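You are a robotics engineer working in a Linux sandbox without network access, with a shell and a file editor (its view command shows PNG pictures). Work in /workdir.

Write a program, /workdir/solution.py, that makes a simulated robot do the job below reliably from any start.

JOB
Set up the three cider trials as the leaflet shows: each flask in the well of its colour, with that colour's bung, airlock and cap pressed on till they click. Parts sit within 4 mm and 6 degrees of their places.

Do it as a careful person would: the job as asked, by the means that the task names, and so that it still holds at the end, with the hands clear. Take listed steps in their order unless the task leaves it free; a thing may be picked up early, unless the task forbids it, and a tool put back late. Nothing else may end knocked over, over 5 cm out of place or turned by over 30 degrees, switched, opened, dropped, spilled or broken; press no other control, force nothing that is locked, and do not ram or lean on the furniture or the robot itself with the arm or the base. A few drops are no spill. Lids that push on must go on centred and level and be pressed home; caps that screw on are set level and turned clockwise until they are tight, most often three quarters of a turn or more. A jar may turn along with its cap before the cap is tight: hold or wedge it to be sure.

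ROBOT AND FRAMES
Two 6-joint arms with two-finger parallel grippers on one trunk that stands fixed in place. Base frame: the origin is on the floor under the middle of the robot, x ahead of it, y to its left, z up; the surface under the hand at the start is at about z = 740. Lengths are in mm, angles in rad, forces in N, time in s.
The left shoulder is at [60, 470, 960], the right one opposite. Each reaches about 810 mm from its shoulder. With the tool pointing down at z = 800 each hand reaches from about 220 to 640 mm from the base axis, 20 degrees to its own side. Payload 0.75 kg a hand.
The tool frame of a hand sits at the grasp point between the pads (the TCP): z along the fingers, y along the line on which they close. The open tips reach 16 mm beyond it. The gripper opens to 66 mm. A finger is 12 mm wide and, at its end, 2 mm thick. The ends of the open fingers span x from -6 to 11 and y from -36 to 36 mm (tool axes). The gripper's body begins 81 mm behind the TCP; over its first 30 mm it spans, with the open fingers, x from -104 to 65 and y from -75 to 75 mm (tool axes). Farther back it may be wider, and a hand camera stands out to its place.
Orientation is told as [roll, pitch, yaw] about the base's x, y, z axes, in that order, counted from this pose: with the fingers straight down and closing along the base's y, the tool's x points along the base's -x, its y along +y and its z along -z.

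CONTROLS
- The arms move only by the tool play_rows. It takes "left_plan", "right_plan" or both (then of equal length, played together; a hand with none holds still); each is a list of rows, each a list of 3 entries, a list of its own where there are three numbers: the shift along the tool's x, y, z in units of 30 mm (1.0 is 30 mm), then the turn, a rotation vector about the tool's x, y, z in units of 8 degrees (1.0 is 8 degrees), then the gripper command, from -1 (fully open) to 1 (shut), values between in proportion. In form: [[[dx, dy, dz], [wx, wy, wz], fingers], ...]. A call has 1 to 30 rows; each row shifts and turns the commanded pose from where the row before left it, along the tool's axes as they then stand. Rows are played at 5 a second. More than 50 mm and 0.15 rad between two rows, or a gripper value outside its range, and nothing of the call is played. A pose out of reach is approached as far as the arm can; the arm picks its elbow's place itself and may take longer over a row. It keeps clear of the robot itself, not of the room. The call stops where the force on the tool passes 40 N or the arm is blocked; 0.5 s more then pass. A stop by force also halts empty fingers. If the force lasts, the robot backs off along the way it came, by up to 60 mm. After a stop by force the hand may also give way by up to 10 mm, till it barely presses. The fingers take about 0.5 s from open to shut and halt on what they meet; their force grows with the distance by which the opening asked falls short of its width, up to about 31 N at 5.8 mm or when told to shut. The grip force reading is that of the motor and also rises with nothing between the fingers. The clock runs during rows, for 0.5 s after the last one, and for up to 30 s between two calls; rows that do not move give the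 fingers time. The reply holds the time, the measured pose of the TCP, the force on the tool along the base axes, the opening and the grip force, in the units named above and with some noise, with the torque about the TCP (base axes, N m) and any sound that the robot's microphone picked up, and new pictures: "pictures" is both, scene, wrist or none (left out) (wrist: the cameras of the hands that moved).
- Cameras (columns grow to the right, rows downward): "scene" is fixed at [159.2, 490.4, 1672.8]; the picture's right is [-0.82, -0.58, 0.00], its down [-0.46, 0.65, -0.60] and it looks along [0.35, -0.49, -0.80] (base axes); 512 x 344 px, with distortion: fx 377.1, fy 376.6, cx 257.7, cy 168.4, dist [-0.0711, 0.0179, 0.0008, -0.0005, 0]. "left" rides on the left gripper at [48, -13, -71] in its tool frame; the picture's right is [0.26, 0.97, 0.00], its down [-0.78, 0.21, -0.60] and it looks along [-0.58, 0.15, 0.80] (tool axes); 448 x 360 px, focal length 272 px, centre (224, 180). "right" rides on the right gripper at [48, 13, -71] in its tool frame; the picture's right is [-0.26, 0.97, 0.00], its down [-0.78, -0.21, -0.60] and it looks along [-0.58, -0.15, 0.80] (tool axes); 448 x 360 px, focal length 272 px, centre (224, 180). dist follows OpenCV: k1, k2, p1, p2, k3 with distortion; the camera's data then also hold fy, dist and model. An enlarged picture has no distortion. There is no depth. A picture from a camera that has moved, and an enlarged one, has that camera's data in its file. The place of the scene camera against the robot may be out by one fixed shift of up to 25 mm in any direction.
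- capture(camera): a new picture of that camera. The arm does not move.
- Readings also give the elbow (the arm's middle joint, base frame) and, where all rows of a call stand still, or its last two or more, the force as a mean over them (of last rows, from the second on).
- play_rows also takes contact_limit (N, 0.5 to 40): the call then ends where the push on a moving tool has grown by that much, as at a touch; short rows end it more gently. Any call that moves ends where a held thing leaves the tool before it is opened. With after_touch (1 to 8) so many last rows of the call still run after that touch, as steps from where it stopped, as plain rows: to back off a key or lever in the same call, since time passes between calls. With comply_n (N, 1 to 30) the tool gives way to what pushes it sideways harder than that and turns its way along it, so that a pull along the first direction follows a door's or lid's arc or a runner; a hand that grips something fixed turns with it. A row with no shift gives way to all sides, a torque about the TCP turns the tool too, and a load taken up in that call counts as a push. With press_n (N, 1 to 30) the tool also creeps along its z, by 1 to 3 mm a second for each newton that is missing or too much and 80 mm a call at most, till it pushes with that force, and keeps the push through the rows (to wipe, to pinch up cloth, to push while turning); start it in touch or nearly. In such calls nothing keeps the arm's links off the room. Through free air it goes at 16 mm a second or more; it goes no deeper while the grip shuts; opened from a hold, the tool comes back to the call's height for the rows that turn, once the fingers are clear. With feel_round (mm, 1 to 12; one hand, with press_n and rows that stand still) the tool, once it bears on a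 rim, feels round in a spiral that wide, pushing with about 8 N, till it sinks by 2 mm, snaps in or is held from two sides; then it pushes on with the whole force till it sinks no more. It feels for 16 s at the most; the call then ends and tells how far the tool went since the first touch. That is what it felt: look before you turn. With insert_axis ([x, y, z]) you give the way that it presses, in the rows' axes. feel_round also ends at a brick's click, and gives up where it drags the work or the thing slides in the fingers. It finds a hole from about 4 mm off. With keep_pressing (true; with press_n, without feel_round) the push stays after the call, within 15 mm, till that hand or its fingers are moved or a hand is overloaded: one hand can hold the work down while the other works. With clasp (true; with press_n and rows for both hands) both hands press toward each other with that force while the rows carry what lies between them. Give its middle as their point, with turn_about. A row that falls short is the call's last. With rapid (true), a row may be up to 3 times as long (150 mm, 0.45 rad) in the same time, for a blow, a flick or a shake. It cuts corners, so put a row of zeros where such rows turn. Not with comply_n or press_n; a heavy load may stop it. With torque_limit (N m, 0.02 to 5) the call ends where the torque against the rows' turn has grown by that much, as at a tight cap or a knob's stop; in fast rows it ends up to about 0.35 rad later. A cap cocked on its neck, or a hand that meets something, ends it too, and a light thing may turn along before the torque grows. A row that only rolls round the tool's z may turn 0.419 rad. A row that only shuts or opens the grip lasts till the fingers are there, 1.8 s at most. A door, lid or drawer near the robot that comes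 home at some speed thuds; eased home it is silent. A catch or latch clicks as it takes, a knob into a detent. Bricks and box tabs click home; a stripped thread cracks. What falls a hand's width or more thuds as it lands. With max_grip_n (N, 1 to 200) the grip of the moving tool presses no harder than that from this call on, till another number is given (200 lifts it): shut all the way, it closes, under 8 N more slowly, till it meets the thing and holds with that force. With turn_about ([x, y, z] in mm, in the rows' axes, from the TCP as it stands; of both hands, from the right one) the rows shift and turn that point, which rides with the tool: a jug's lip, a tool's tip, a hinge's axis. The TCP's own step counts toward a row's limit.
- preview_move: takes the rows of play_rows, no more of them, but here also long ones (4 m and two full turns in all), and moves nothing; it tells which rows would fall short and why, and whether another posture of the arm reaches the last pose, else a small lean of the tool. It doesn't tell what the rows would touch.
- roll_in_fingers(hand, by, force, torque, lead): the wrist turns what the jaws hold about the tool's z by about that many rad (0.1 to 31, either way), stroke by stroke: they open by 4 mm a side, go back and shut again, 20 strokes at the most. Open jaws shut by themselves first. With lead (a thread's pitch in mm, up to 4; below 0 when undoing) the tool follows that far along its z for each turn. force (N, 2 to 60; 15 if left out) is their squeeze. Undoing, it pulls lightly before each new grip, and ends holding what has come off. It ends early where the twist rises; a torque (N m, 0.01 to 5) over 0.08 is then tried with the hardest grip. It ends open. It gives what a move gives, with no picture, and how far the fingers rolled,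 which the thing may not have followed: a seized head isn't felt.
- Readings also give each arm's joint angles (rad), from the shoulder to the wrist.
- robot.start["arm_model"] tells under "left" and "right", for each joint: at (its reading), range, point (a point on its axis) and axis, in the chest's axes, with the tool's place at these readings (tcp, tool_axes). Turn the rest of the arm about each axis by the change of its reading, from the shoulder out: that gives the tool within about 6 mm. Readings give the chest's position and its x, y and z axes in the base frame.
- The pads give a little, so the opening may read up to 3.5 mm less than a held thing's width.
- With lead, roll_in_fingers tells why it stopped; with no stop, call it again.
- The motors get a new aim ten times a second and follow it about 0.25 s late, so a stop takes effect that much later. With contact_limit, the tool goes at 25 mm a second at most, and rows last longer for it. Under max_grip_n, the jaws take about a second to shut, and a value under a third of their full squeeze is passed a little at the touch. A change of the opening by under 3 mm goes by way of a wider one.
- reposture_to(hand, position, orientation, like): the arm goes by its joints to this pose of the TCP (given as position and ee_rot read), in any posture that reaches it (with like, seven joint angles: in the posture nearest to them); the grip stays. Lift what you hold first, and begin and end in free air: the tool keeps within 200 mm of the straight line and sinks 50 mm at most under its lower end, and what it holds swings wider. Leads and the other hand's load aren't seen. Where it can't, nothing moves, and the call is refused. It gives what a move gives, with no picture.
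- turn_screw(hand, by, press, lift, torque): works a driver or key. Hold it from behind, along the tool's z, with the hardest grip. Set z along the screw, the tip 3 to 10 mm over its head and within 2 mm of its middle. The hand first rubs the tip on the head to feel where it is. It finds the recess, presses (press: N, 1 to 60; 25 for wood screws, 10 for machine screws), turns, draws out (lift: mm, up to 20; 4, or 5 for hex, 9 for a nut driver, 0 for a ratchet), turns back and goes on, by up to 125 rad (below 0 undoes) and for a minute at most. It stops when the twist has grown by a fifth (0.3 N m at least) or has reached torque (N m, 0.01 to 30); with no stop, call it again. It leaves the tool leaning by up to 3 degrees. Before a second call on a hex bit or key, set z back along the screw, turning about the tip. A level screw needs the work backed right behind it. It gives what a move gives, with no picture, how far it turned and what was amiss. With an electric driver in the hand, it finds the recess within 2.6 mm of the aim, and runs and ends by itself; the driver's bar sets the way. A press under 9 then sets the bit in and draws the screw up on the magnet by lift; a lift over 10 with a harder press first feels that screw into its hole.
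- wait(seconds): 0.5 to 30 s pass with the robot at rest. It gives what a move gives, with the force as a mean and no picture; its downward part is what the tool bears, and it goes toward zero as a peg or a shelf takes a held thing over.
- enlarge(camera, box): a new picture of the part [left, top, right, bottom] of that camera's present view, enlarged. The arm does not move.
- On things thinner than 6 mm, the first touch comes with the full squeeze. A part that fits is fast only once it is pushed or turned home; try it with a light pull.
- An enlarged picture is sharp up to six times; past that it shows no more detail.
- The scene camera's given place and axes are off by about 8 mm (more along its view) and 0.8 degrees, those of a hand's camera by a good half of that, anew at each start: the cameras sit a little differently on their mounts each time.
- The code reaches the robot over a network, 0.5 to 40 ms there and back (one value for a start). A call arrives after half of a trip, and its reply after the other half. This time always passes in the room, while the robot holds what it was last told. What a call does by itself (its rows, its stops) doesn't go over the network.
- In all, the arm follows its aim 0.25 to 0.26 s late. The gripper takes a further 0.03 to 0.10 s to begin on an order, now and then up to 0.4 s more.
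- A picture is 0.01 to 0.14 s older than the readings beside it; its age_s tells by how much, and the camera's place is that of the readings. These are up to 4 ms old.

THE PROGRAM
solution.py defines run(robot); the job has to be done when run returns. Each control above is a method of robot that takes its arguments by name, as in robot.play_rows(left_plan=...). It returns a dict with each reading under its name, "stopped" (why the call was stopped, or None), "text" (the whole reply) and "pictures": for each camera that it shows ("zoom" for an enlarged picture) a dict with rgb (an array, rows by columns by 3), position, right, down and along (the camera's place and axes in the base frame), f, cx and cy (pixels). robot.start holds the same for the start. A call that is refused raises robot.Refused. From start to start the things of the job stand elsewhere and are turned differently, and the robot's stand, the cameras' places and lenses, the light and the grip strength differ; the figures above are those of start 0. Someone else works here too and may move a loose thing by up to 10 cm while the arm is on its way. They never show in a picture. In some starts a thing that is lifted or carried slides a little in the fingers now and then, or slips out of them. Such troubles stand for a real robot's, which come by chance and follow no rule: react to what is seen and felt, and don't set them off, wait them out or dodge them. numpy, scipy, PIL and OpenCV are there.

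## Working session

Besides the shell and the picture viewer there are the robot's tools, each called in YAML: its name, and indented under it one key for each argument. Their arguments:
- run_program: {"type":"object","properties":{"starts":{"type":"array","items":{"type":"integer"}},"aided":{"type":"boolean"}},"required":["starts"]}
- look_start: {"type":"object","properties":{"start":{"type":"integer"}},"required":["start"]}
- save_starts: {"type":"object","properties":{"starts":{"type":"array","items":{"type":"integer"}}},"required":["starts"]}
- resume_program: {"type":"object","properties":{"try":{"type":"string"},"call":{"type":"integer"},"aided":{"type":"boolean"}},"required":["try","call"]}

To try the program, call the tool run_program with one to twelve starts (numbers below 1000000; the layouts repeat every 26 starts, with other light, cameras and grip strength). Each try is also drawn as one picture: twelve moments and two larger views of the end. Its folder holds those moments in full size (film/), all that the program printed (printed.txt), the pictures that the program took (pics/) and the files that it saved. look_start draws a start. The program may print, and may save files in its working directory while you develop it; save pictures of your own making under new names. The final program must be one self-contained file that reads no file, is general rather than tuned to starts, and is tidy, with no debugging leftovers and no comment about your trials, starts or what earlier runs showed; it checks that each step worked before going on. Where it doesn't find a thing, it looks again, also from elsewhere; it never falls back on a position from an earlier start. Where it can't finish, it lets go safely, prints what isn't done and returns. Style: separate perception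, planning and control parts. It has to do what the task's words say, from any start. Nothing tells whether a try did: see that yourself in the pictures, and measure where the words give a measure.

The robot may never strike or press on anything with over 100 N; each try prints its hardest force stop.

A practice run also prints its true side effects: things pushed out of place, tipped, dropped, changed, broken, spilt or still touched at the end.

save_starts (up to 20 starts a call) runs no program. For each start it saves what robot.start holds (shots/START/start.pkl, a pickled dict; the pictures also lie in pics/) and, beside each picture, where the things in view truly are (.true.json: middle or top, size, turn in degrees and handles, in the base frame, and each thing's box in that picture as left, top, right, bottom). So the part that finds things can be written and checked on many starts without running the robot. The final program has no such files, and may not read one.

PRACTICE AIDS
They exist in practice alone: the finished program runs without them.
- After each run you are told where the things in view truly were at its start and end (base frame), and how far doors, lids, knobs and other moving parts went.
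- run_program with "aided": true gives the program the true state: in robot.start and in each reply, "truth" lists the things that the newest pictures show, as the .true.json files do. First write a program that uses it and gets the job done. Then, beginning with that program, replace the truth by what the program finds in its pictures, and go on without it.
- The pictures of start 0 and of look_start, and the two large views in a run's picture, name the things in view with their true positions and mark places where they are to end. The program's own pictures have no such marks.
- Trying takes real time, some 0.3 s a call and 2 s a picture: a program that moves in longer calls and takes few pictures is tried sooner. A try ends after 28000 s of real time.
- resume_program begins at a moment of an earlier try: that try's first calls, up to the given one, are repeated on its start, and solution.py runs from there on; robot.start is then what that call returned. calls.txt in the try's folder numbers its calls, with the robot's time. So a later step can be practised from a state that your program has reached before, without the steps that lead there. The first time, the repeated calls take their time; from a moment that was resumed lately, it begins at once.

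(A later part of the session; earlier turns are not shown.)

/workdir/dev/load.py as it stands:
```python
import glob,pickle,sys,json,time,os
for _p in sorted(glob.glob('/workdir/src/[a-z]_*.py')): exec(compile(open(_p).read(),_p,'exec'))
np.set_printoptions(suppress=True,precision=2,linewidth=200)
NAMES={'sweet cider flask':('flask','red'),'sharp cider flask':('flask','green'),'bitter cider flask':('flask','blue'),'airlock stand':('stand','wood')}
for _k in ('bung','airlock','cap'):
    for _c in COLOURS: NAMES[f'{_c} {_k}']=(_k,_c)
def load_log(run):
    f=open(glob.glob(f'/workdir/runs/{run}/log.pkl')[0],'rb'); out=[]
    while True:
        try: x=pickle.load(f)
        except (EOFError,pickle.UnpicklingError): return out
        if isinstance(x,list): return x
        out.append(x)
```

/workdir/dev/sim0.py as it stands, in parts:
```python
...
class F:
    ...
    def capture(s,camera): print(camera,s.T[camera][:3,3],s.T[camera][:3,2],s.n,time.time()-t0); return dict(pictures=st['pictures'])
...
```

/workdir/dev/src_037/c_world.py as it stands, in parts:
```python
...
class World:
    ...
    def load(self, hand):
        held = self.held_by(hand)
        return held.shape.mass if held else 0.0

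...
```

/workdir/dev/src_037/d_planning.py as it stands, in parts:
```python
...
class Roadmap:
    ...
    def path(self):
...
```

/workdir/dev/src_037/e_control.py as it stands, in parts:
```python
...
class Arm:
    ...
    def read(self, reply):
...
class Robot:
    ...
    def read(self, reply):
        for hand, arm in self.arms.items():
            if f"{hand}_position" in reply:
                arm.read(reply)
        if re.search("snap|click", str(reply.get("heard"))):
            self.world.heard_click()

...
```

run_program:
  starts: [303,304,305,306,307,308,309,310,311,312,313,314]

```text
start 303: the program ran to its end; ended at 787 s after 539 calls; force stops 0; side effects: none; picture: runs/037_start303/film.png
truly, at the start (base frame, mm): sweet cider flask middle [462.0, -233.0, 805.0], turned -174.0 degrees; sharp cider flask middle [349.0, 18.0, 805.0], turned -72.0 degrees; bitter cider flask middle [754.0, -203.0, 805.0], turned 58.0 degrees; red bung middle [765.0, 382.0, 754.0], turned -157.0 degrees; red airlock middle [491.0, 381.0, 756.0], turned 31.0 degrees; red cap middle [308.0, 523.0, 748.0], turned -132.0 degrees; green bung middle [289.0, 220.0, 754.0], turned 43.0 degrees; green airlock middle [606.0, 568.0, 756.0], turned -170.0 degrees; green cap middle [513.0, 514.0, 748.0], turned 48.0 degrees; blue bung middle [596.0, 144.0, 754.0], turned 111.0 degrees; blue airlock middle [402.0, 205.0, 756.0], turned -3.0 degrees; blue cap middle [365.0, 439.0, 748.0], turned -122.0 degrees; airlock stand middle [595.0, 385.0, 750.0], turned -90.0 degrees
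truly, at the end (base frame, mm): sweet cider flask middle [494.0, 210.0, 815.0], turned -103.0 degrees; sharp cider flask middle [494.0, 99.0, 815.0], turned -59.0 degrees; bitter cider flask middle [494.0, -9.0, 815.0], turned 94.0 degrees; red bung middle [494.0, 210.0, 881.0], turned -158.0 degrees; red cap middle [494.0, 210.0, 955.0], turned -175.0 degrees; green bung middle [494.0, 99.0, 881.0], turned 48.0 degrees; green cap middle [494.0, 99.0, 955.0], turned 2.0 degrees; blue bung middle [494.0, -9.0, 881.0], turned 97.0 degrees; blue airlock middle [494.0, -9.0, 919.0], turned 3.0 degrees; blue cap middle [494.0, -9.0, 955.0], turned 38.0 degrees; airlock stand middle [595.0, 385.0, 750.0], turned -90.0 degrees
The three trials are set up.

start 304: the program ran to its end; ended at 801 s after 523 calls; force stops 0; side effects: none; picture: runs/037_start304/film.png
truly, at the start (base frame, mm): sweet cider flask middle [606.0, -394.0, 805.0], turned -152.0 degrees; sharp cider flask middle [380.0, -407.0, 805.0], turned 68.0 degrees; bitter cider flask middle [328.0, -241.0, 805.0], turned 90.0 degrees; red bung middle [613.0, 72.0, 754.0], turned -149.0 degrees; red airlock middle [615.0, -142.0, 756.0], turned -166.0 degrees; red cap middle [385.0, 118.0, 748.0], turned 178.0 degrees; green bung middle [461.0, 427.0, 754.0], turned 39.0 degrees; green airlock middle [476.0, 326.0, 756.0], turned 79.0 degrees; green cap middle [272.0, 385.0, 748.0], turned -82.0 degrees; blue bung middle [495.0, 244.0, 754.0], turned -127.0 degrees; blue airlock middle [359.0, 219.0, 756.0], turned 124.0 degrees; blue cap middle [682.0, 403.0, 748.0], turned -104.0 degrees; airlock stand middle [595.0, 285.0, 750.0], turned -90.0 degrees
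truly, at the end (base frame, mm): sweet cider flask middle [494.0, 110.0, 815.0], turned -62.0 degrees; sharp cider flask middle [495.0, 0.0, 815.0], turned -61.0 degrees; bitter cider flask middle [495.0, -110.0, 815.0], turned 85.0 degrees; red airlock middle [494.0, 110.0, 919.0], turned 174.0 degrees; red cap middle [494.0, 110.0, 955.0], turned -176.0 degrees; blue bung middle [495.0, -110.0, 881.0], turned -37.0 degrees; blue airlock middle [495.0, -110.0, 919.0], turned 36.0 degrees; blue cap middle [495.0, -110.0, 955.0], turned -90.0 degrees
The three trials are set up.

start 305: the program ran to its end; ended at 700 s after 473 calls; force stops 0; side effects: none; picture: runs/037_start305/film.png
truly, at the start (base frame, mm): sweet cider flask middle [310.0, -230.0, 805.0], turned 153.0 degrees; sharp cider flask middle [575.0, -337.0, 805.0], turned -150.0 degrees; bitter cider flask middle [589.0, -210.0, 805.0], turned -4.0 degrees; red bung middle [393.0, 446.0, 754.0], turned -93.0 degrees; red airlock middle [352.0, 286.0, 756.0], turned -2.0 degrees; red cap middle [398.0, 99.0, 748.0], turned -77.0 degrees; green bung middle [533.0, 471.0, 754.0], turned 123.0 degrees; green airlock middle [648.0, 432.0, 756.0], turned -124.0 degrees; green cap middle [411.0, 312.0, 748.0], turned 147.0 degrees; blue bung middle [344.0, 40.0, 754.0], turned -13.0 degrees; blue airlock middle [307.0, 120.0, 756.0], turned 10.0 degrees; blue cap middle [727.0, 327.0, 748.0], turned 96.0 degrees; airlock stand middle [595.0, 285.0, 750.0], turned -90.0 degrees
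truly, at the end (base frame, mm): sweet cider flask middle [493.0, 110.0, 815.0], turned -158.0 degrees; sharp cider flask middle [495.0, 1.0, 815.0], turned -120.0 degrees; bitter cider flask middle [494.0, -110.0, 815.0], turned 3.0 degrees; red bung middle [493.0, 110.0, 881.0], turned -117.0 degrees; red airlock middle [493.0, 110.0, 919.0], turned 54.0 degrees; red cap middle [493.0, 110.0, 955.0], turned -87.0 degrees; green bung middle [495.0, 1.0, 881.0], turned 43.0 degrees; green airlock middle [495.0, 1.0, 919.0], turned 43.0 degrees; green cap middle [495.0, 1.0, 955.0], turned -77.0 degrees; blue bung middle [494.0, -110.0, 881.0], turned -37.0 degrees; blue airlock middle [494.0, -110.0, 919.0], turned 43.0 degrees; blue cap middle [494.0, -110.0, 955.0], turned 91.0 degrees
The three trials are set up.

start 306: the program ran to its end; ended at 830 s after 549 calls; force stops 0; side effects: none; picture: runs/037_start306/film.png
truly, at the start (base frame, mm): sweet cider flask middle [369.0, -165.0, 805.0], turned 41.0 degrees; sharp cider flask middle [448.0, -446.0, 805.0], turned 154.0 degrees; bitter cider flask middle [634.0, -317.0, 805.0], turned -171.0 degrees; red bung middle [565.0, 222.0, 754.0], turned 94.0 degrees; red airlock middle [682.0, 56.0, 756.0], turned -130.0 degrees; red cap middle [474.0, 358.0, 748.0], turned -109.0 degrees; green bung middle [405.0, 10.0, 754.0], turned 74.0 degrees; green airlock middle [328.0, 172.0, 756.0], turned -130.0 degrees; green cap middle [424.0, -60.0, 748.0], turned -77.0 degrees; blue bung middle [469.0, 204.0, 754.0], turned 143.0 degrees; blue airlock middle [654.0, 109.0, 756.0], turned 112.0 degrees; blue cap middle [435.0, 97.0, 748.0], turned 152.0 degrees; airlock stand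 middle [646.0, 245.0, 750.0], turned -90.0 degrees
truly, at the end (base frame, mm): sharp cider flask middle [544.0, -51.0, 815.0], turned -166.0 degrees; bitter cider flask middle [544.0, -159.0, 815.0], turned -154.0 degrees; red bung middle [544.0, 59.0, 881.0], turned 80.0 degrees; red airlock middle [544.0, 59.0, 919.0], turned 61.0 degrees; red cap middle [544.0, 59.0, 955.0], turned 22.0 degrees; green bung middle [544.0, -51.0, 881.0], turned 63.0 degrees; green airlock middle [544.0, -51.0, 919.0], turned 37.0 degrees; green cap middle [544.0, -51.0, 955.0], turned -55.0 degrees; blue bung middle [544.0, -159.0, 881.0], turned 90.0 degrees; blue airlock middle [544.0, -159.0, 919.0], turned -31.0 degrees; blue cap middle [544.0, -159.0, 955.0], turned 132.0 degrees
The three trials are set up.

start 307: the program ran to its end; ended at 838 s after 555 calls; force stops 0; side effects: none; picture: runs/037_start307/film.png
truly, at the start (base frame, mm): sweet cider flask middle [558.0, -350.0, 805.0], turned -26.0 degrees; sharp cider flask middle [298.0, -50.0, 805.0], turned 21.0 degrees; bitter cider flask middle [607.0, -216.0, 805.0], turned 109.0 degrees; red bung middle [329.0, 85.0, 754.0], turned -24.0 degrees; red airlock middle [355.0, 114.0, 756.0], turned 71.0 degrees; red cap middle [483.0, 296.0, 748.0], turned 19.0 degrees; green bung middle [691.0, 429.0, 754.0], turned 107.0 degrees; green airlock middle [372.0, 298.0, 756.0], turned -106.0 degrees; green cap middle [703.0, 322.0, 748.0], turned 32.0 degrees; blue bung middle [522.0, 414.0, 754.0], turned 6.0 degrees; blue airlock middle [493.0, 512.0, 756.0], turned 12.0 degrees; blue cap middle [637.0, 78.0, 748.0], turned -80.0 degrees; airlock stand middle [595.0, 285.0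, 750.0], turned -90.0 degrees
truly, at the end (base frame, mm): sweet cider flask middle [495.0, 109.0, 815.0], turned 54.0 degrees; sharp cider flask middle [494.0, -1.0, 815.0], turned 32.0 degrees; bitter cider flask middle [495.0, -109.0, 815.0], turned 127.0 degrees; red bung middle [495.0, 109.0, 881.0], turned 50.0 degrees; red airlock middle [495.0, 109.0, 919.0], turned -10.0 degrees; red cap middle [495.0, 109.0, 955.0], turned 8.0 degrees; green bung middle [494.0, -1.0, 881.0], turned 58.0 degrees; green airlock middle [494.0, -1.0, 919.0], turned 27.0 degrees; green cap middle [494.0, -1.0, 955.0], turned -4.0 degrees; blue bung middle [495.0, -109.0, 881.0], turned 98.0 degrees; blue airlock middle [495.0, -109.0, 919.0], turned 35.0 degrees; blue cap middle [495.0, -109.0, 955.0], turned 139.0 degrees
The three trials are set up.

start 308: the program ran to its end; ended at 883 s after 558 calls; force stops 0; side effects: none; picture: runs/037_start308/film.png
truly, at the start (base frame, mm): sweet cider flask middle [392.0, -398.0, 805.0], turned 105.0 degrees; sharp cider flask middle [670.0, -395.0, 805.0], turned 91.0 degrees; bitter cider flask middle [598.0, -248.0, 805.0], turned -46.0 degrees; red bung middle [430.0, 186.0, 754.0], turned -179.0 degrees; red airlock middle [415.0, -24.0, 756.0], turned 169.0 degrees; red cap middle [477.0, 328.0, 748.0], turned -46.0 degrees; green bung middle [459.0, 123.0, 754.0], turned 3.0 degrees; green airlock middle [714.0, 178.0, 756.0], turned 98.0 degrees; green cap middle [446.0, 243.0, 748.0], turned 173.0 degrees; blue bung middle [340.0, 263.0, 754.0], turned 72.0 degrees; blue airlock middle [333.0, 1.0, 756.0], turned 118.0 degrees; blue cap middle [387.0, -179.0, 748.0], turned -128.0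 degrees; airlock stand middle [595.0, 185.0, 750.0], turned -90.0 degrees
truly, at the end (base frame, mm): sweet cider flask middle [495.0, 10.0, 815.0], turned -30.0 degrees; sharp cider flask middle [494.0, -101.0, 815.0], turned 123.0 degrees; bitter cider flask middle [494.0, -210.0, 815.0], turned -40.0 degrees; green bung middle [494.0, -101.0, 881.0], turned 92.0 degrees; green airlock middle [494.0, -101.0, 919.0], turned 75.0 degrees; green cap middle [494.0, -101.0, 955.0], turned -100.0 degrees; blue bung middle [494.0, -210.0, 881.0], turned 86.0 degrees; blue airlock middle [494.0, -210.0, 919.0], turned 120.0 degrees; blue cap middle [494.0, -210.0, 955.0], turned -132.0 degrees
The three trials are set up.

start 309: the program ran to its end; ended at 3711 s after 1949 calls; force stops 0; side effects: tf airlock green on the floor; picture: runs/037_start309/film.png
truly, at the start (base frame, mm): sweet cider flask middle [386.0, -253.0, 805.0], turned 99.0 degrees; sharp cider flask middle [550.0, -355.0, 805.0], turned 150.0 degrees; bitter cider flask middle [393.0, -136.0, 805.0], turned -165.0 degrees; red bung middle [284.0, 59.0, 754.0], turned -112.0 degrees; red airlock middle [375.0, 424.0, 756.0], turned -27.0 degrees; red cap middle [455.0, 248.0, 748.0], turned -136.0 degrees; green bung middle [524.0, 299.0, 754.0], turned -44.0 degrees; green airlock middle [635.0, -44.0, 756.0], turned -13.0 degrees; green cap middle [477.0, 431.0, 748.0], turned -154.0 degrees; blue bung middle [712.0, 273.0, 754.0], turned -171.0 degrees; blue airlock middle [223.0, 149.0, 756.0], turned 28.0 degrees; blue cap middle [370.0, -31.0, 748.0], turned -145.0 degrees; airlock stand middle [595.0, 285.0, 750.0], turned -90.0 degrees
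truly, at the end (base frame, mm): sweet cider flask middle [494.0, 109.0, 815.0], turned 155.0 degrees; sharp cider flask middle [495.0, 1.0, 815.0], turned -173.0 degrees; bitter cider flask middle [495.0, -109.0, 815.0], turned -168.0 degrees; red bung middle [494.0, 109.0, 881.0], turned -87.0 degrees; red airlock middle [494.0, 109.0, 919.0], turned 58.0 degrees; red cap middle [494.0, 109.0, 955.0], turned -149.0 degrees; green bung middle [495.0, 1.0, 881.0], turned -45.0 degrees; green cap middle [477.0, 431.0, 748.0], turned -154.0 degrees
A step was given up: the green airlock is nowhere to be seen.
A step was given up: the green airlock is nowhere to be seen.
A step was given up: the green airlock is nowhere to be seen.
Not in place: green airlock, green cap.

start 310: the program ran to its end; ended at 815 s after 527 calls; force stops 0; side effects: none; picture: runs/037_start310/film.png
truly, at the start (base frame, mm): sweet cider flask middle [579.0, -410.0, 805.0], turned -87.0 degrees; sharp cider flask middle [606.0, -237.0, 805.0], turned -10.0 degrees; bitter cider flask middle [350.0, -298.0, 805.0], turned 122.0 degrees; red bung middle [355.0, -148.0, 754.0], turned 83.0 degrees; red airlock middle [349.0, 104.0, 756.0], turned -119.0 degrees; red cap middle [290.0, 240.0, 748.0], turned 32.0 degrees; green bung middle [478.0, 225.0, 754.0], turned -27.0 degrees; green airlock middle [682.0, 184.0, 756.0], turned 135.0 degrees; green cap middle [476.0, 349.0, 748.0], turned 37.0 degrees; blue bung middle [499.0, 120.0, 754.0], turned 80.0 degrees; blue airlock middle [569.0, 302.0, 756.0], turned 168.0 degrees; blue cap middle [344.0, 14.0, 748.0], turned 129.0 degrees; airlock stand middle [595.0, 135.0, 750.0], turned -90.0 degrees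; cider trial leaflet middle [779.0, -155.0, 873.0], turned -88.0 degrees
truly, at the end (base frame, mm): sweet cider flask middle [494.0, -40.0, 815.0], turned -51.0 degrees; sharp cider flask middle [495.0, -149.0, 815.0], turned 7.0 degrees; bitter cider flask middle [494.0, -259.0, 815.0], turned 118.0 degrees; red bung middle [494.0, -40.0, 881.0], turned 75.0 degrees; red airlock middle [494.0, -40.0, 919.0], turned 54.0 degrees; red cap middle [494.0, -40.0, 955.0], turned -134.0 degrees; green bung middle [495.0, -149.0, 881.0], turned 63.0 degrees; green airlock middle [495.0, -149.0, 919.0], turned 156.0 degrees; green cap middle [495.0, -149.0, 955.0], turned 17.0 degrees; blue bung middle [494.0, -259.0, 881.0], turned 27.0 degrees; blue airlock middle [494.0, -259.0, 919.0], turned 110.0 degrees; blue cap middle [494.0, -259.0, 955.0], turned 105.0 degrees
The three trials are set up.

start 311: the program ran to its end; ended at 724 s after 496 calls; force stops 0; side effects: none; picture: runs/037_start311/film.png
truly, at the start (base frame, mm): sweet cider flask middle [454.0, -276.0, 805.0], turned 70.0 degrees; sharp cider flask middle [548.0, -400.0, 805.0], turned -103.0 degrees; bitter cider flask middle [342.0, -16.0, 805.0], turned 20.0 degrees; red bung middle [408.0, 275.0, 754.0], turned 20.0 degrees; red airlock middle [350.0, 490.0, 756.0], turned -49.0 degrees; red cap middle [304.0, 141.0, 748.0], turned -84.0 degrees; green bung middle [511.0, 343.0, 754.0], turned -143.0 degrees; green airlock middle [686.0, 382.0, 756.0], turned -165.0 degrees; green cap middle [491.0, 259.0, 748.0], turned -156.0 degrees; blue bung middle [380.0, 364.0, 754.0], turned -80.0 degrees; blue airlock middle [545.0, 509.0, 756.0], turned -28.0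 degrees; blue cap middle [390.0, 89.0, 748.0], turned -49.0 degrees; airlock stand middle [595.0, 285.0, 750.0], turned -90.0 degrees; cider trial leaflet middle [756.0, -104.0, 873.0], turned -103.0 degrees
truly, at the end (base frame, mm): sweet cider flask middle [494.0, 110.0, 815.0], turned 132.0 degrees; sharp cider flask middle [495.0, 0.0, 815.0], turned -63.0 degrees; bitter cider flask middle [493.0, -109.0, 815.0], turned 0.0 degrees; red bung middle [494.0, 110.0, 881.0], turned 13.0 degrees; red airlock middle [494.0, 110.0, 919.0], turned 53.0 degrees; red cap middle [494.0, 110.0, 955.0], turned -71.0 degrees; green bung middle [495.0, 0.0, 881.0], turned -177.0 degrees; green airlock middle [495.0, 0.0, 919.0], turned 45.0 degrees; green cap middle [495.0, 0.0, 955.0], turned -16.0 degrees; blue bung middle [493.0, -109.0, 881.0], turned 90.0 degrees; blue airlock middle [493.0, -109.0, 919.0], turned 37.0 degrees; blue cap middle [493.0, -109.0, 955.0], turned -66.0 degrees
The three trials are set up.

start 312: the program ran to its end; ended at 854 s after 557 calls; force stops 0; side effects: none; picture: runs/037_start312/film.png
truly, at the start (base frame, mm): sweet cider flask middle [560.0, -334.0, 805.0], turned -138.0 degrees; sharp cider flask middle [594.0, -478.0, 805.0], turned -139.0 degrees; bitter cider flask middle [342.0, -168.0, 805.0], turned 104.0 degrees; red bung middle [450.0, 134.0, 754.0], turned 35.0 degrees; red airlock middle [630.0, -28.0, 756.0], turned -24.0 degrees; red cap middle [445.0, 226.0, 748.0], turned -126.0 degrees; green bung middle [520.0, 319.0, 754.0], turned 145.0 degrees; green airlock middle [531.0, 203.0, 756.0], turned 92.0 degrees; green cap middle [608.0, 412.0, 748.0], turned 125.0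 degrees; blue bung middle [436.0, -121.0, 754.0], turned -50.0 degrees; blue airlock middle [313.0, 217.0, 756.0], turned 124.0 degrees; blue cap middle [659.0, 92.0, 748.0], turned 81.0 degrees; airlock stand middle [645.0, 235.0, 750.0], turned -90.0 degrees
truly, at the end (base frame, mm): sharp cider flask middle [544.0, -50.0, 815.0], turned -101.0 degrees; bitter cider flask middle [544.0, -159.0, 815.0], turned 88.0 degrees; green bung middle [544.0, -50.0, 881.0], turned -107.0 degrees; green airlock middle [544.0, -50.0, 919.0], turned 46.0 degrees; green cap middle [544.0, -50.0, 955.0], turned 175.0 degrees; blue bung middle [544.0, -159.0, 881.0], turned -73.0 degrees; blue airlock middle [544.0, -159.0, 919.0], turned 135.0 degrees; blue cap middle [544.0, -159.0, 955.0], turned 52.0 degrees
The three trials are set up.

start 313: the program ran to its end; ended at 781 s after 539 calls; force stops 0; side effects: none; picture: runs/037_start313/film.png
truly, at the start (base frame, mm): sweet cider flask middle [617.0, -402.0, 805.0], turned -85.0 degrees; sharp cider flask middle [327.0, 19.0, 805.0], turned 136.0 degrees; bitter cider flask middle [373.0, -252.0, 805.0], turned 56.0 degrees; red bung middle [680.0, 307.0, 754.0], turned -139.0 degrees; red airlock middle [310.0, 165.0, 756.0], turned -50.0 degrees; red cap middle [512.0, 452.0, 748.0], turned -11.0 degrees; green bung middle [512.0, 231.0, 754.0], turned -104.0 degrees; green airlock middle [460.0, 315.0, 756.0], turned 125.0 degrees; green cap middle [332.0, 260.0, 748.0], turned -57.0 degrees; blue bung middle [577.0, 152.0, 754.0], turned 95.0 degrees; blue airlock middle [274.0, 366.0, 756.0], turned 152.0 degrees; blue cap middle [414.0, 215.0, 748.0], turned -114.0 degrees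; airlock stand middle [595.0, 285.0, 750.0], turned -90.0 degrees; cider trial leaflet middle [728.0, -70.0, 873.0], turned -86.0 degrees
truly, at the end (base frame, mm): sweet cider flask middle [494.0, 109.0, 815.0], turned -20.0 degrees; sharp cider flask middle [495.0, 1.0, 815.0], turned 145.0 degrees; bitter cider flask middle [494.0, -109.0, 815.0], turned 64.0 degrees; red bung middle [494.0, 109.0, 881.0], turned -168.0 degrees; red airlock middle [494.0, 109.0, 919.0], turned 62.0 degrees; red cap middle [494.0, 109.0, 955.0], turned -52.0 degrees; green bung middle [495.0, 1.0, 881.0], turned -125.0 degrees; green airlock middle [495.0, 1.0, 919.0], turned 37.0 degrees; green cap middle [495.0, 1.0, 955.0], turned 95.0 degrees; blue bung middle [494.0, -109.0, 881.0], turned 30.0 degrees; blue airlock middle [494.0, -109.0, 919.0], turned 37.0 degrees; blue cap middle [494.0, -109.0, 955.0], turned -10.0 degrees
The three trials are set up.

start 314: the program ran to its end; ended at 761 s after 499 calls; force stops 0; side effects: none; picture: runs/037_start314/film.png
truly, at the start (base frame, mm): sweet cider flask middle [611.0, -418.0, 805.0], turned -111.0 degrees; sharp cider flask middle [453.0, -496.0, 805.0], turned 85.0 degrees; bitter cider flask middle [590.0, -212.0, 805.0], turned 69.0 degrees; red bung middle [494.0, 375.0, 754.0], turned -76.0 degrees; red airlock middle [616.0, 34.0, 756.0], turned -3.0 degrees; red cap middle [536.0, 319.0, 748.0], turned 177.0 degrees; green bung middle [396.0, 301.0, 754.0], turned -103.0 degrees; green airlock middle [502.0, 131.0, 756.0], turned -119.0 degrees; green cap middle [282.0, -15.0, 748.0], turned 177.0 degrees; blue bung middle [381.0, -15.0, 754.0], turned -138.0 degrees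; blue airlock middle [614.0, -100.0, 756.0], turned 27.0 degrees; blue cap middle [378.0, -168.0, 748.0], turned -91.0 degrees; airlock stand middle [595.0, 185.0, 750.0], turned -90.0 degrees
truly, at the end (base frame, mm): sweet cider flask middle [495.0, 11.0, 815.0], turned -69.0 degrees; sharp cider flask middle [495.0, -100.0, 815.0], turned 127.0 degrees; bitter cider flask middle [495.0, -209.0, 815.0], turned 78.0 degrees; red bung middle [495.0, 11.0, 881.0], turned -141.0 degrees; red airlock middle [495.0, 11.0, 919.0], turned 166.0 degrees; red cap middle [495.0, 11.0, 955.0], turned 176.0 degrees; green bung middle [495.0, -100.0, 881.0], turned 36.0 degrees; green airlock middle [495.0, -100.0, 919.0], turned 54.0 degrees; green cap middle [495.0, -100.0, 955.0], turned 168.0 degrees; blue bung middle [495.0, -209.0, 881.0], turned -162.0 degrees; blue airlock middle [495.0, -209.0, 919.0], turned 71.0 degrees; blue cap middle [495.0, -209.0, 955.0], turned -91.0 degrees
The three trials are set up.
```

```bash
cd /workdir; ls runs/037_start309 runs/037_start309/film; ls runs/037_start309/pics | wc -l; sed -n 1,140p runs/037_start309/calls.txt | cut -c1-160 | awk 'NR>30'
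```

```text
runs/037_start309:
calls.txt
film
film.png
pics
printed.txt
solution.py

runs/037_start309/film:
00_0s.png
01_87s.png
02_181s.png
03_373s.png
04_725s.png
05_1002s.png
06_1234s.png
07_1684s.png
08_2310s.png
09_2839s.png
10_3317s.png
11_3711s.png
1992
31 53.8 s capture
32 55.0 s play_rows
33 55.0 s capture
34 58.5 s play_rows
35 61.0 s play_rows
36 61.1 s capture
37 62.2 s play_rows
38 62.2 s capture
39 80.3 s play_rows
40 84.2 s play_rows
41 84.2 s capture
42 84.4 s enlarge
43 87.1 s play_rows
44 92.8 s play_rows
45 98.2 s play_rows
46 98.2 s capture
47 99.4 s play_rows
48 99.4 s capture
49 101.2 s play_rows
50 102.7 s play_rows
51 104.6 s play_rows
52 110.2 s play_rows
53 111.3 s play_rows
54 118.0 s play_rows
55 118.0 s capture
56 118.9 s enlarge
57 121.8 s play_rows
58 121.9 s capture
59 125.4 s enlarge
60 129.2 s play_rows
61 129.2 s capture
62 130.2 s enlarge
63 132.4 s play_rows
64 132.4 s capture
65 135.2 s enlarge
66 138.8 s play_rows
67 138.8 s capture
68 139.8 s enlarge
69 143.1 s play_rows
70 143.1 s capture
71 146.2 s enlarge
72 152.2 s play_rows
73 152.2 s capture
74 154.5 s play_rows
75 154.5 s capture
76 157.8 s play_rows
77 157.8 s capture
78 162.4 s play_rows
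79 162.4 s capture
80 164.1 s enlarge
81 167.6 s play_rows
82 167.6 s capture
83 171.3 s play_rows
84 171.3 s capture
85 175.4 s play_rows
86 175.4 s capture
87 176.2 s enlarge
88 181.1 s play_rows
89 181.2 s capture
90 182.4 s enlarge
91 186.3 s play_rows
92 186.4 s capture
93 189.8 s play_rows
94 189.8 s capture
95 194.9 s play_rows
96 198.8 s play_rows
97 198.8 s capture
98 202.6 s play_rows
99 202.6 s capture
100 206.4 s play_rows
101 206.5 s capture
102 210.2 s play_rows
103 210.2 s capture
104 213.3 s enlarge
105 218.1 s play_rows
106 218.2 s capture
107 219.2 s enlarge
108 221.4 s play_rows
109 221.4 s capture
110 224.5 s play_rows
111 224.5 s capture
112 229.0 s play_rows
113 229.0 s capture
114 232.8 s enlarge
115 236.8 s play_rows
116 236.8 s capture
117 240.9 s play_rows
118 240.9 s capture
119 243.3 s enlarge
120 249.1 s play_rows
121 249.1 s capture
122 251.7 s play_rows
123 251.7 s capture
124 253.9 s play_rows
125 253.9 s capture
126 261.2 s play_rows
127 261.2 s capture
128 262.3 s enlarge
129 264.0 s play_rows
130 264.1 s capture
131 265.5 s enlarge
132 270.5 s play_rows
133 270.5 s capture
134 272.6 s enlarge
135 275.9 s play_rows
136 275.9 s capture
137 278.6 s play_rows
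138 278.6 s capture
139 284.5 s play_rows
140 284.5 s capture
```

View /workdir/runs/037_start309/film.png

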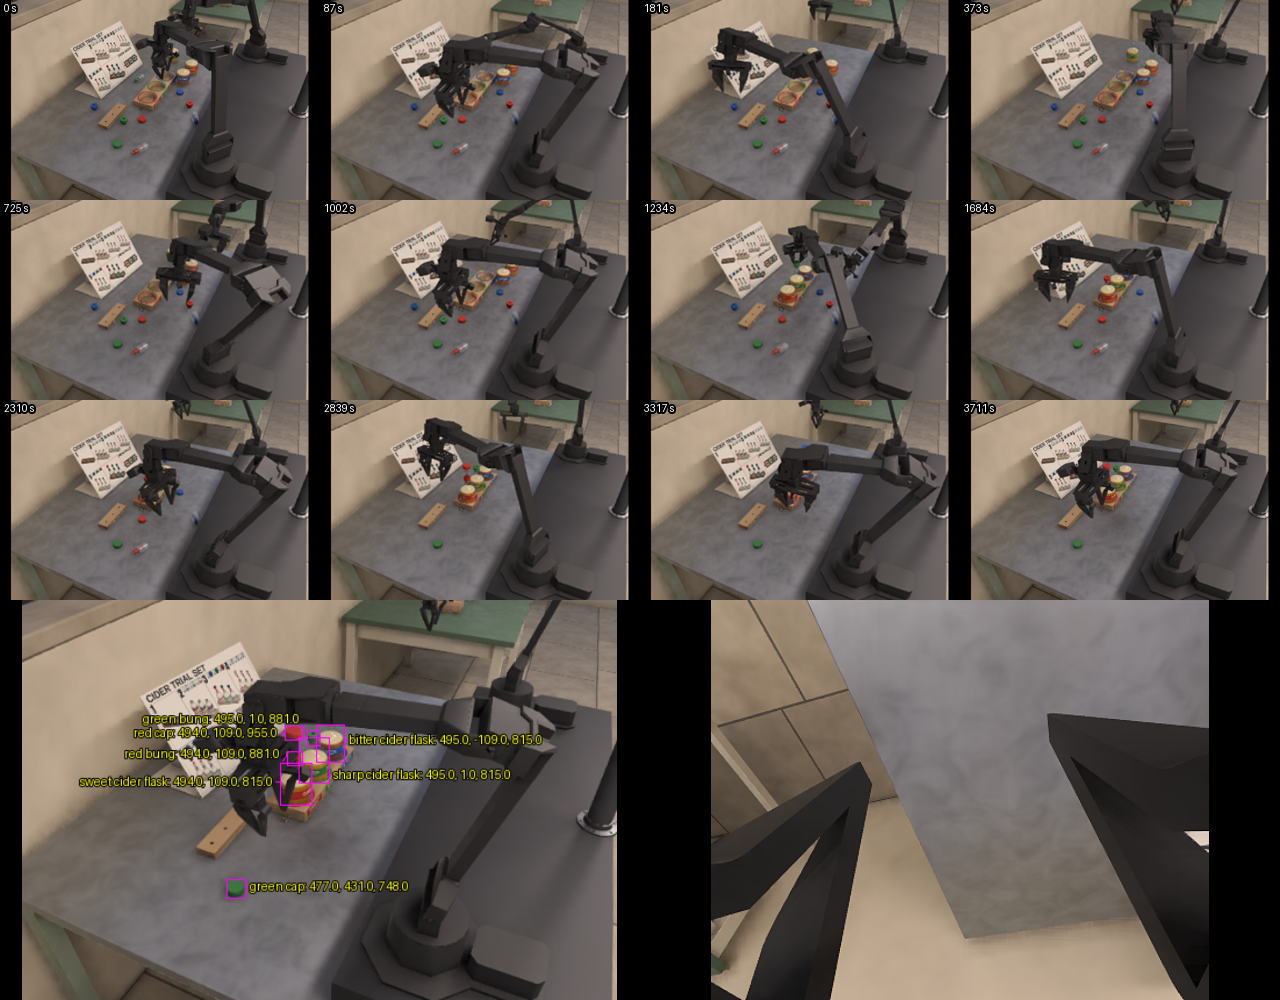

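```bash
cd /workdir; ls runs/037_start309/pics | sed -n 36,70p | tr '\n' ' '; cat runs/037_start309/pics/$(ls runs/037_start309/pics | grep json | sed -n 22p) | head -c 600
```

```text
046_right.png 048_right.json 048_right.png 052_right.json 052_right.png 053_zoom.json 053_zoom.png 060_right.json 060_right.png 062_right.json 062_right.png 072_left.json 072_left.png 073_zoom.json 073_zoom.png 075_right.json 075_right.png 076_zoom.json 076_zoom.png 079_left.json 079_left.png 080_zoom.json 080_zoom.png 083_right.json 083_right.png 084_zoom.json 084_zoom.png 086_left.json 086_left.png 087_zoom.json 087_zoom.png 090_right.json 090_right.png 091_zoom.json 091_zoom.png {"position": [574.9, -141.5, 837.6], "right": [-0.901, 0.4044, -0.1565], "down": [0.0288, 0.4159, 0.909], "along": [0.4328, 0.8145, -0.3863], "f": 271.6, "cx": 224.0, "cy": 180.0, "age_s": 0.028}
```

```bash
cd /workdir; ls runs/037_start309/pics | grep png | sed -n 16,34p | tr '\n' ' '; python - <<'E'
import cv2,glob,json,numpy as np,os
fs=sorted(glob.glob('/workdir/runs/037_start309/pics/*.png'),key=lambda f:int(os.path.basename(f).split('_')[0]))
fs=[f for f in fs if 50<=int(os.path.basename(f).split('_')[0])<=77]
ims=[]
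for f in fs:
    im=cv2.resize(cv2.imread(f),(448,360)); j=json.load(open(f[:-3]+'json')); cv2.putText(im,os.path.basename(f)+str([round(v) for v in j['position']]),(4,14),0,0.5,(0,255,255)); ims.append(im)
while len(ims)%4: ims.append(np.zeros_like(ims[0]))
cv2.imwrite('/workdir/dev/m.png',np.vstack([np.hstack(ims[i:i+4]) for i in range(0,len(ims),4)]))
E
```

```text
040_left.png 042_left.png 046_right.png 048_right.png 052_right.png 053_zoom.png 060_right.png 062_right.png 072_left.png 073_zoom.png 075_right.png 076_zoom.png 079_left.png 080_zoom.png 083_right.png 084_zoom.png 086_left.png 087_zoom.png 090_right.png 
```

View /workdir/dev/m.png

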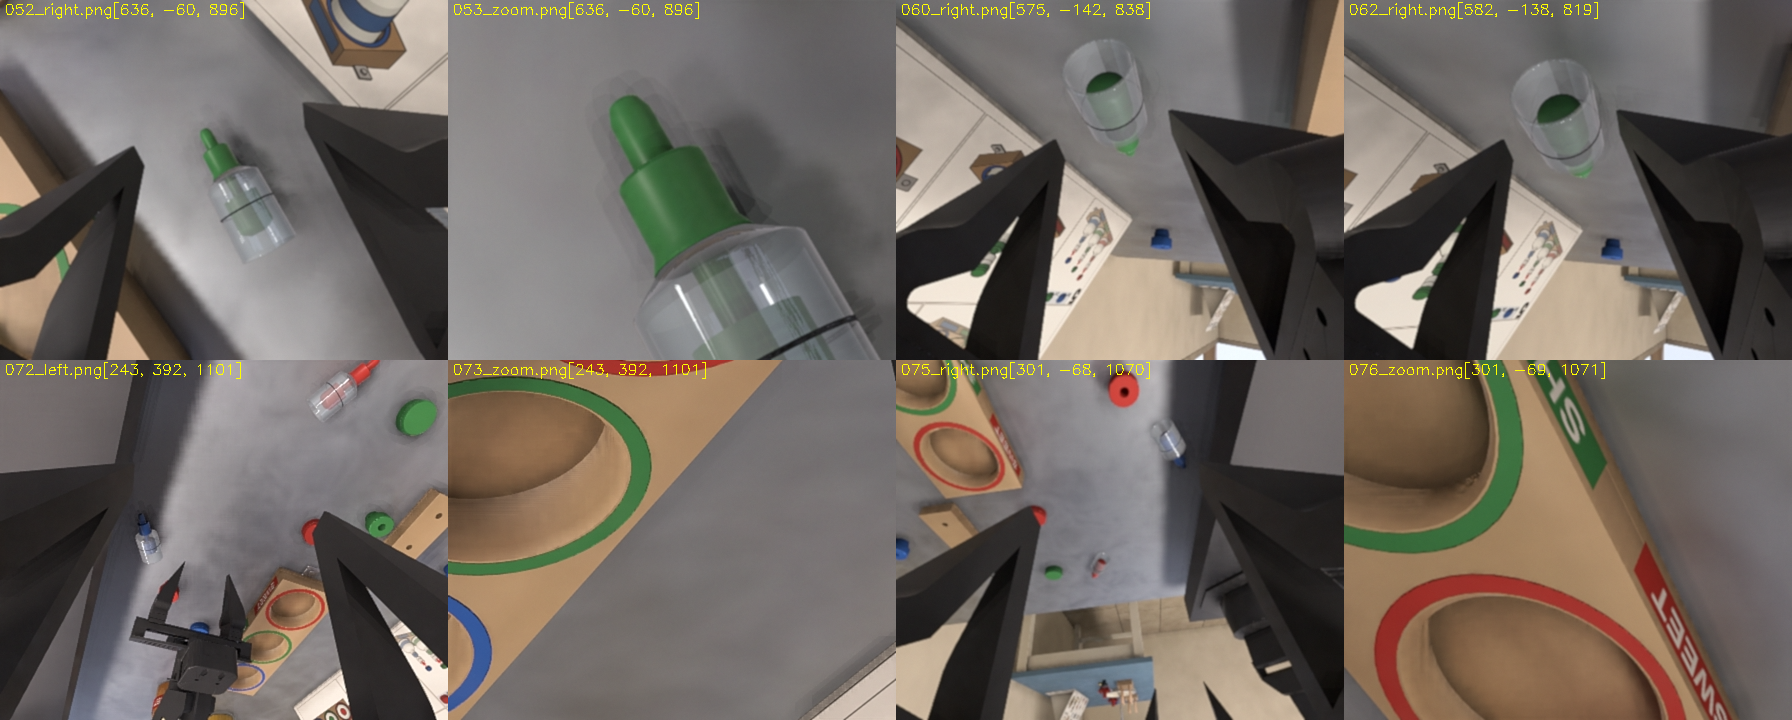

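```bash
cd /workdir; cp solution.py dev/final_037.py; cat > solution.py <<'E'
def run(robot):
    print(robot.start['text'][:1500])
    for c in ('right','scene'): r=robot.capture(camera=c)
    print([ (t['name'],t['centre']) for t in r.get('truth',[])])
E
cat > dev/slips.py <<'E'
import glob,re,os
exec(open('/workdir/dev/load.py').read())
np.set_printoptions(suppress=True,precision=0,linewidth=200)
for n in sorted(glob.glob('/workdir/runs/02[2-9]_*/notes.txt')+glob.glob('/workdir/runs/03[014]_*/notes.txt')):
    run=n.split('/')[-2]; ev=re.findall(r'\[(\d+)\] SETBACK in \w+: the (\w+) (bung|airlock|cap) slipped',open(n).read())
    if not ev: continue
    log=load_log(run)
    for c,col,kind in ev:
        c=int(c); h='left' if 'left_plan' in log[c][1] else 'right'; p=np.array(log[c][2][h+'_position']); p0=np.array(next(r[h+'_position'] for _,_,r in log[c-1::-1] if h+'_position' in r))
        T=[x for _,_,r in log[c+2:c+12] for x in r.get('truth') or [] if x['name']==f'{col} {kind}']
        e=np.array(T[-1]['centre']) if T else None
        print(run,c,kind,'from',p0,'hand',p,'rows',len(log[c][1][h+'_plan']),'end',e,None if e is None else round(np.hypot(*(e-p)[:2])))
E
timeout 500 python dev/slips.py
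```

```text
022_start6 451 cap from [476. 367. 802.] hand [520. 266. 949.] rows 18 end [540. 358. 748.] 94
024_start42 280 bung from [455. 232. 822.] hand [ 444.  158. 1035.] rows 19 end [423. 200. 755.] 47
024_start61 403 airlock from [ 555. -540.  807.] hand [ 636. -254.  967.] rows 18 end [ 649. -159.  756.] 96
027_start31 431 airlock from [488. 447. 797.] hand [556. 313. 899.] rows 27 end [632. 434. 756.] 143
027_start34 403 airlock from [ 331. -158.  806.] hand [440. -80. 953.] rows 26 end [ 488. -122.  756.] 64
027_start73 295 bung from [522. 411. 816.] hand [546. 299. 927.] rows 20 end [544. 207. 755.] 92
029_start81 462 cap from [296. 282. 804.] hand [ 434.  174. 1022.] rows 24 end [267.  27. 748.] 222
031_start214 376 airlock from [ 341. -473.  800.] hand [ 503. -298. 1046.] rows 27 end [ 446. -289.  756.] 58
031_start215 114 airlock from [606. -20. 814.] hand [490. -84. 906.] rows 23 end [635. -49. 760.] 149
034_start240 312 bung from [331.  24. 822.] hand [ 388.  -70. 1077.] rows 27 end [540. 385. 755.] 480
034_start240 567 cap from [297. 103. 808.] hand [ 371.  -27. 1086.] rows 29 end [199. -63. 748.] 176
```

resume_program:
  try: "037_start309"
  call: 52
  aided: true

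```text
start 309: the program ran to its end; ended at 110 s after 2 calls; force stops 0; side effects: tf airlock green on the floor; picture: runs/038_start309/film.png
truly, at the start (base frame, mm): sweet cider flask middle [386.0, -253.0, 805.0], turned 99.0 degrees; sharp cider flask middle [550.0, -355.0, 805.0], turned 150.0 degrees; bitter cider flask middle [393.0, -136.0, 805.0], turned -165.0 degrees; red bung middle [284.0, 59.0, 754.0], turned -112.0 degrees; red airlock middle [375.0, 424.0, 756.0], turned -27.0 degrees; red cap middle [455.0, 248.0, 748.0], turned -136.0 degrees; green bung middle [524.0, 299.0, 754.0], turned -44.0 degrees; green airlock middle [635.0, -44.0, 756.0], turned -13.0 degrees; green cap middle [477.0, 431.0, 748.0], turned -154.0 degrees; blue bung middle [712.0, 273.0, 754.0], turned -171.0 degrees; blue airlock middle [223.0, 149.0, 756.0], turned 28.0 degrees; blue cap middle [370.0, -31.0, 748.0], turned -145.0 degrees; airlock stand middle [595.0, 285.0, 750.0], turned -90.0 degrees
truly, at the end (base frame, mm): sweet cider flask middle [386.0, -253.0, 805.0], turned 99.0 degrees; bitter cider flask middle [393.0, -136.0, 805.0], turned -165.0 degrees; red bung middle [284.0, 59.0, 754.0], turned -112.0 degrees; red airlock middle [375.0, 424.0, 756.0], turned -27.0 degrees; red cap middle [455.0, 248.0, 748.0], turned -136.0 degrees; green bung middle [524.0, 299.0, 754.0], turned -44.0 degrees; green airlock middle [225.0, 237.0, 756.0], turned 164.0 degrees; green cap middle [477.0, 431.0, 748.0], turned -154.0 degrees; blue bung middle [712.0, 273.0, 754.0], turned -171.0 degrees; blue airlock middle [223.0, 149.0, 756.0], turned 28.0 degrees; airlock stand middle [595.0, 285.0, 750.0], turned -90.0 degrees
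clock: 110.2
left_position: [324.3, 503.9, 1059.1]
left_ee_rot: [0.019, 0.007, -0.056]
left_force: [-0.3, -0.5, 0.3]
left_moment: [0.0, 0.01, 0.01]
left_opening: 66.1
left_gripper_force: 0.2
left_joint angles: [-0.112, -0.302, 0.0, 1.89, -0.021, 1.559, -0.169]
left_elbow: [29.7, 464.6, 1264.5]
right_position: [315.3, 149.4, 801.4]
right_ee_rot: [-0.026, -0.523, 1.615]
right_force: [2.4, 4.1, -0.7]
right_moment: [-0.02, 0.04, -0.01]
right_opening: 0.1
right_gripper_force: 17.4
right_joint angles: [1.115, 1.052, 0.0, 0.798, 0.298, 0.834, -0.644]
right_elbow: [188.0, -210.2, 1055.0]
right joints allow a turn about the tool's z of: [3.665, -2.269]
chest position: [-0.0, 0.0, 959.8]
chest axes: [[1.0, 0.0, 0.0], [0.0, 1.0, 0.0], [0.0, 0.0, 1.0]]
stopped in row 19 (right hand): the held thing left the tool; the commanded pose is now the measured one
[('sweet cider flask', [386.0, -253.0, 805.0]), ('bitter cider flask', [393.0, -136.0, 805.0]), ('red bung', [284.0, 59.0, 754.0]), ('red airlock', [375.0, 424.0, 756.0]), ('red cap', [455.0, 248.0, 748.0]), ('green bung', [524.0, 299.0, 754.0]), ('green airlock', [225.0, 236.0, 756.0]), ('green cap', [477.0, 431.0, 748.0]), ('blue bung', [712.0, 273.0, 754.0]), ('blue airlock', [223.0, 149.0, 756.0]), ('airlock stand', [595.0, 285.0, 750.0])]
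```

```bash
cd /workdir; cp dev/final_037.py solution.py; cat > dev/ends.py <<'E'
# ends.py RUN starts... : the last picture in which the program looked at each seated cap, plus the end view
import cv2,glob,json,numpy as np,os,sys
rows=[]
for s in sys.argv[2:]:
    d=glob.glob(f'/workdir/runs/{sys.argv[1]}_start{s}')[0]
    fs=sorted(glob.glob(d+'/pics/*.png'),key=lambda f:int(os.path.basename(f).split('_')[0]))
    whole=[f for f in fs if 'zoom' not in f][-3:]
    row=[cv2.resize(cv2.imread(f),(400,320)) for f in whole+fs[-1:]]+[cv2.resize(cv2.imread(sorted(glob.glob(d+'/film/*.png'))[-1]),(476,320))]
    im=np.hstack(row); cv2.putText(im,s,(4,18),0,0.7,(0,255,255),2); rows.append(im)
cv2.imwrite('/workdir/dev/m.png',np.vstack(rows))
E
python dev/ends.py 037 303 304 306 308 312
```

```text
(no output)
```

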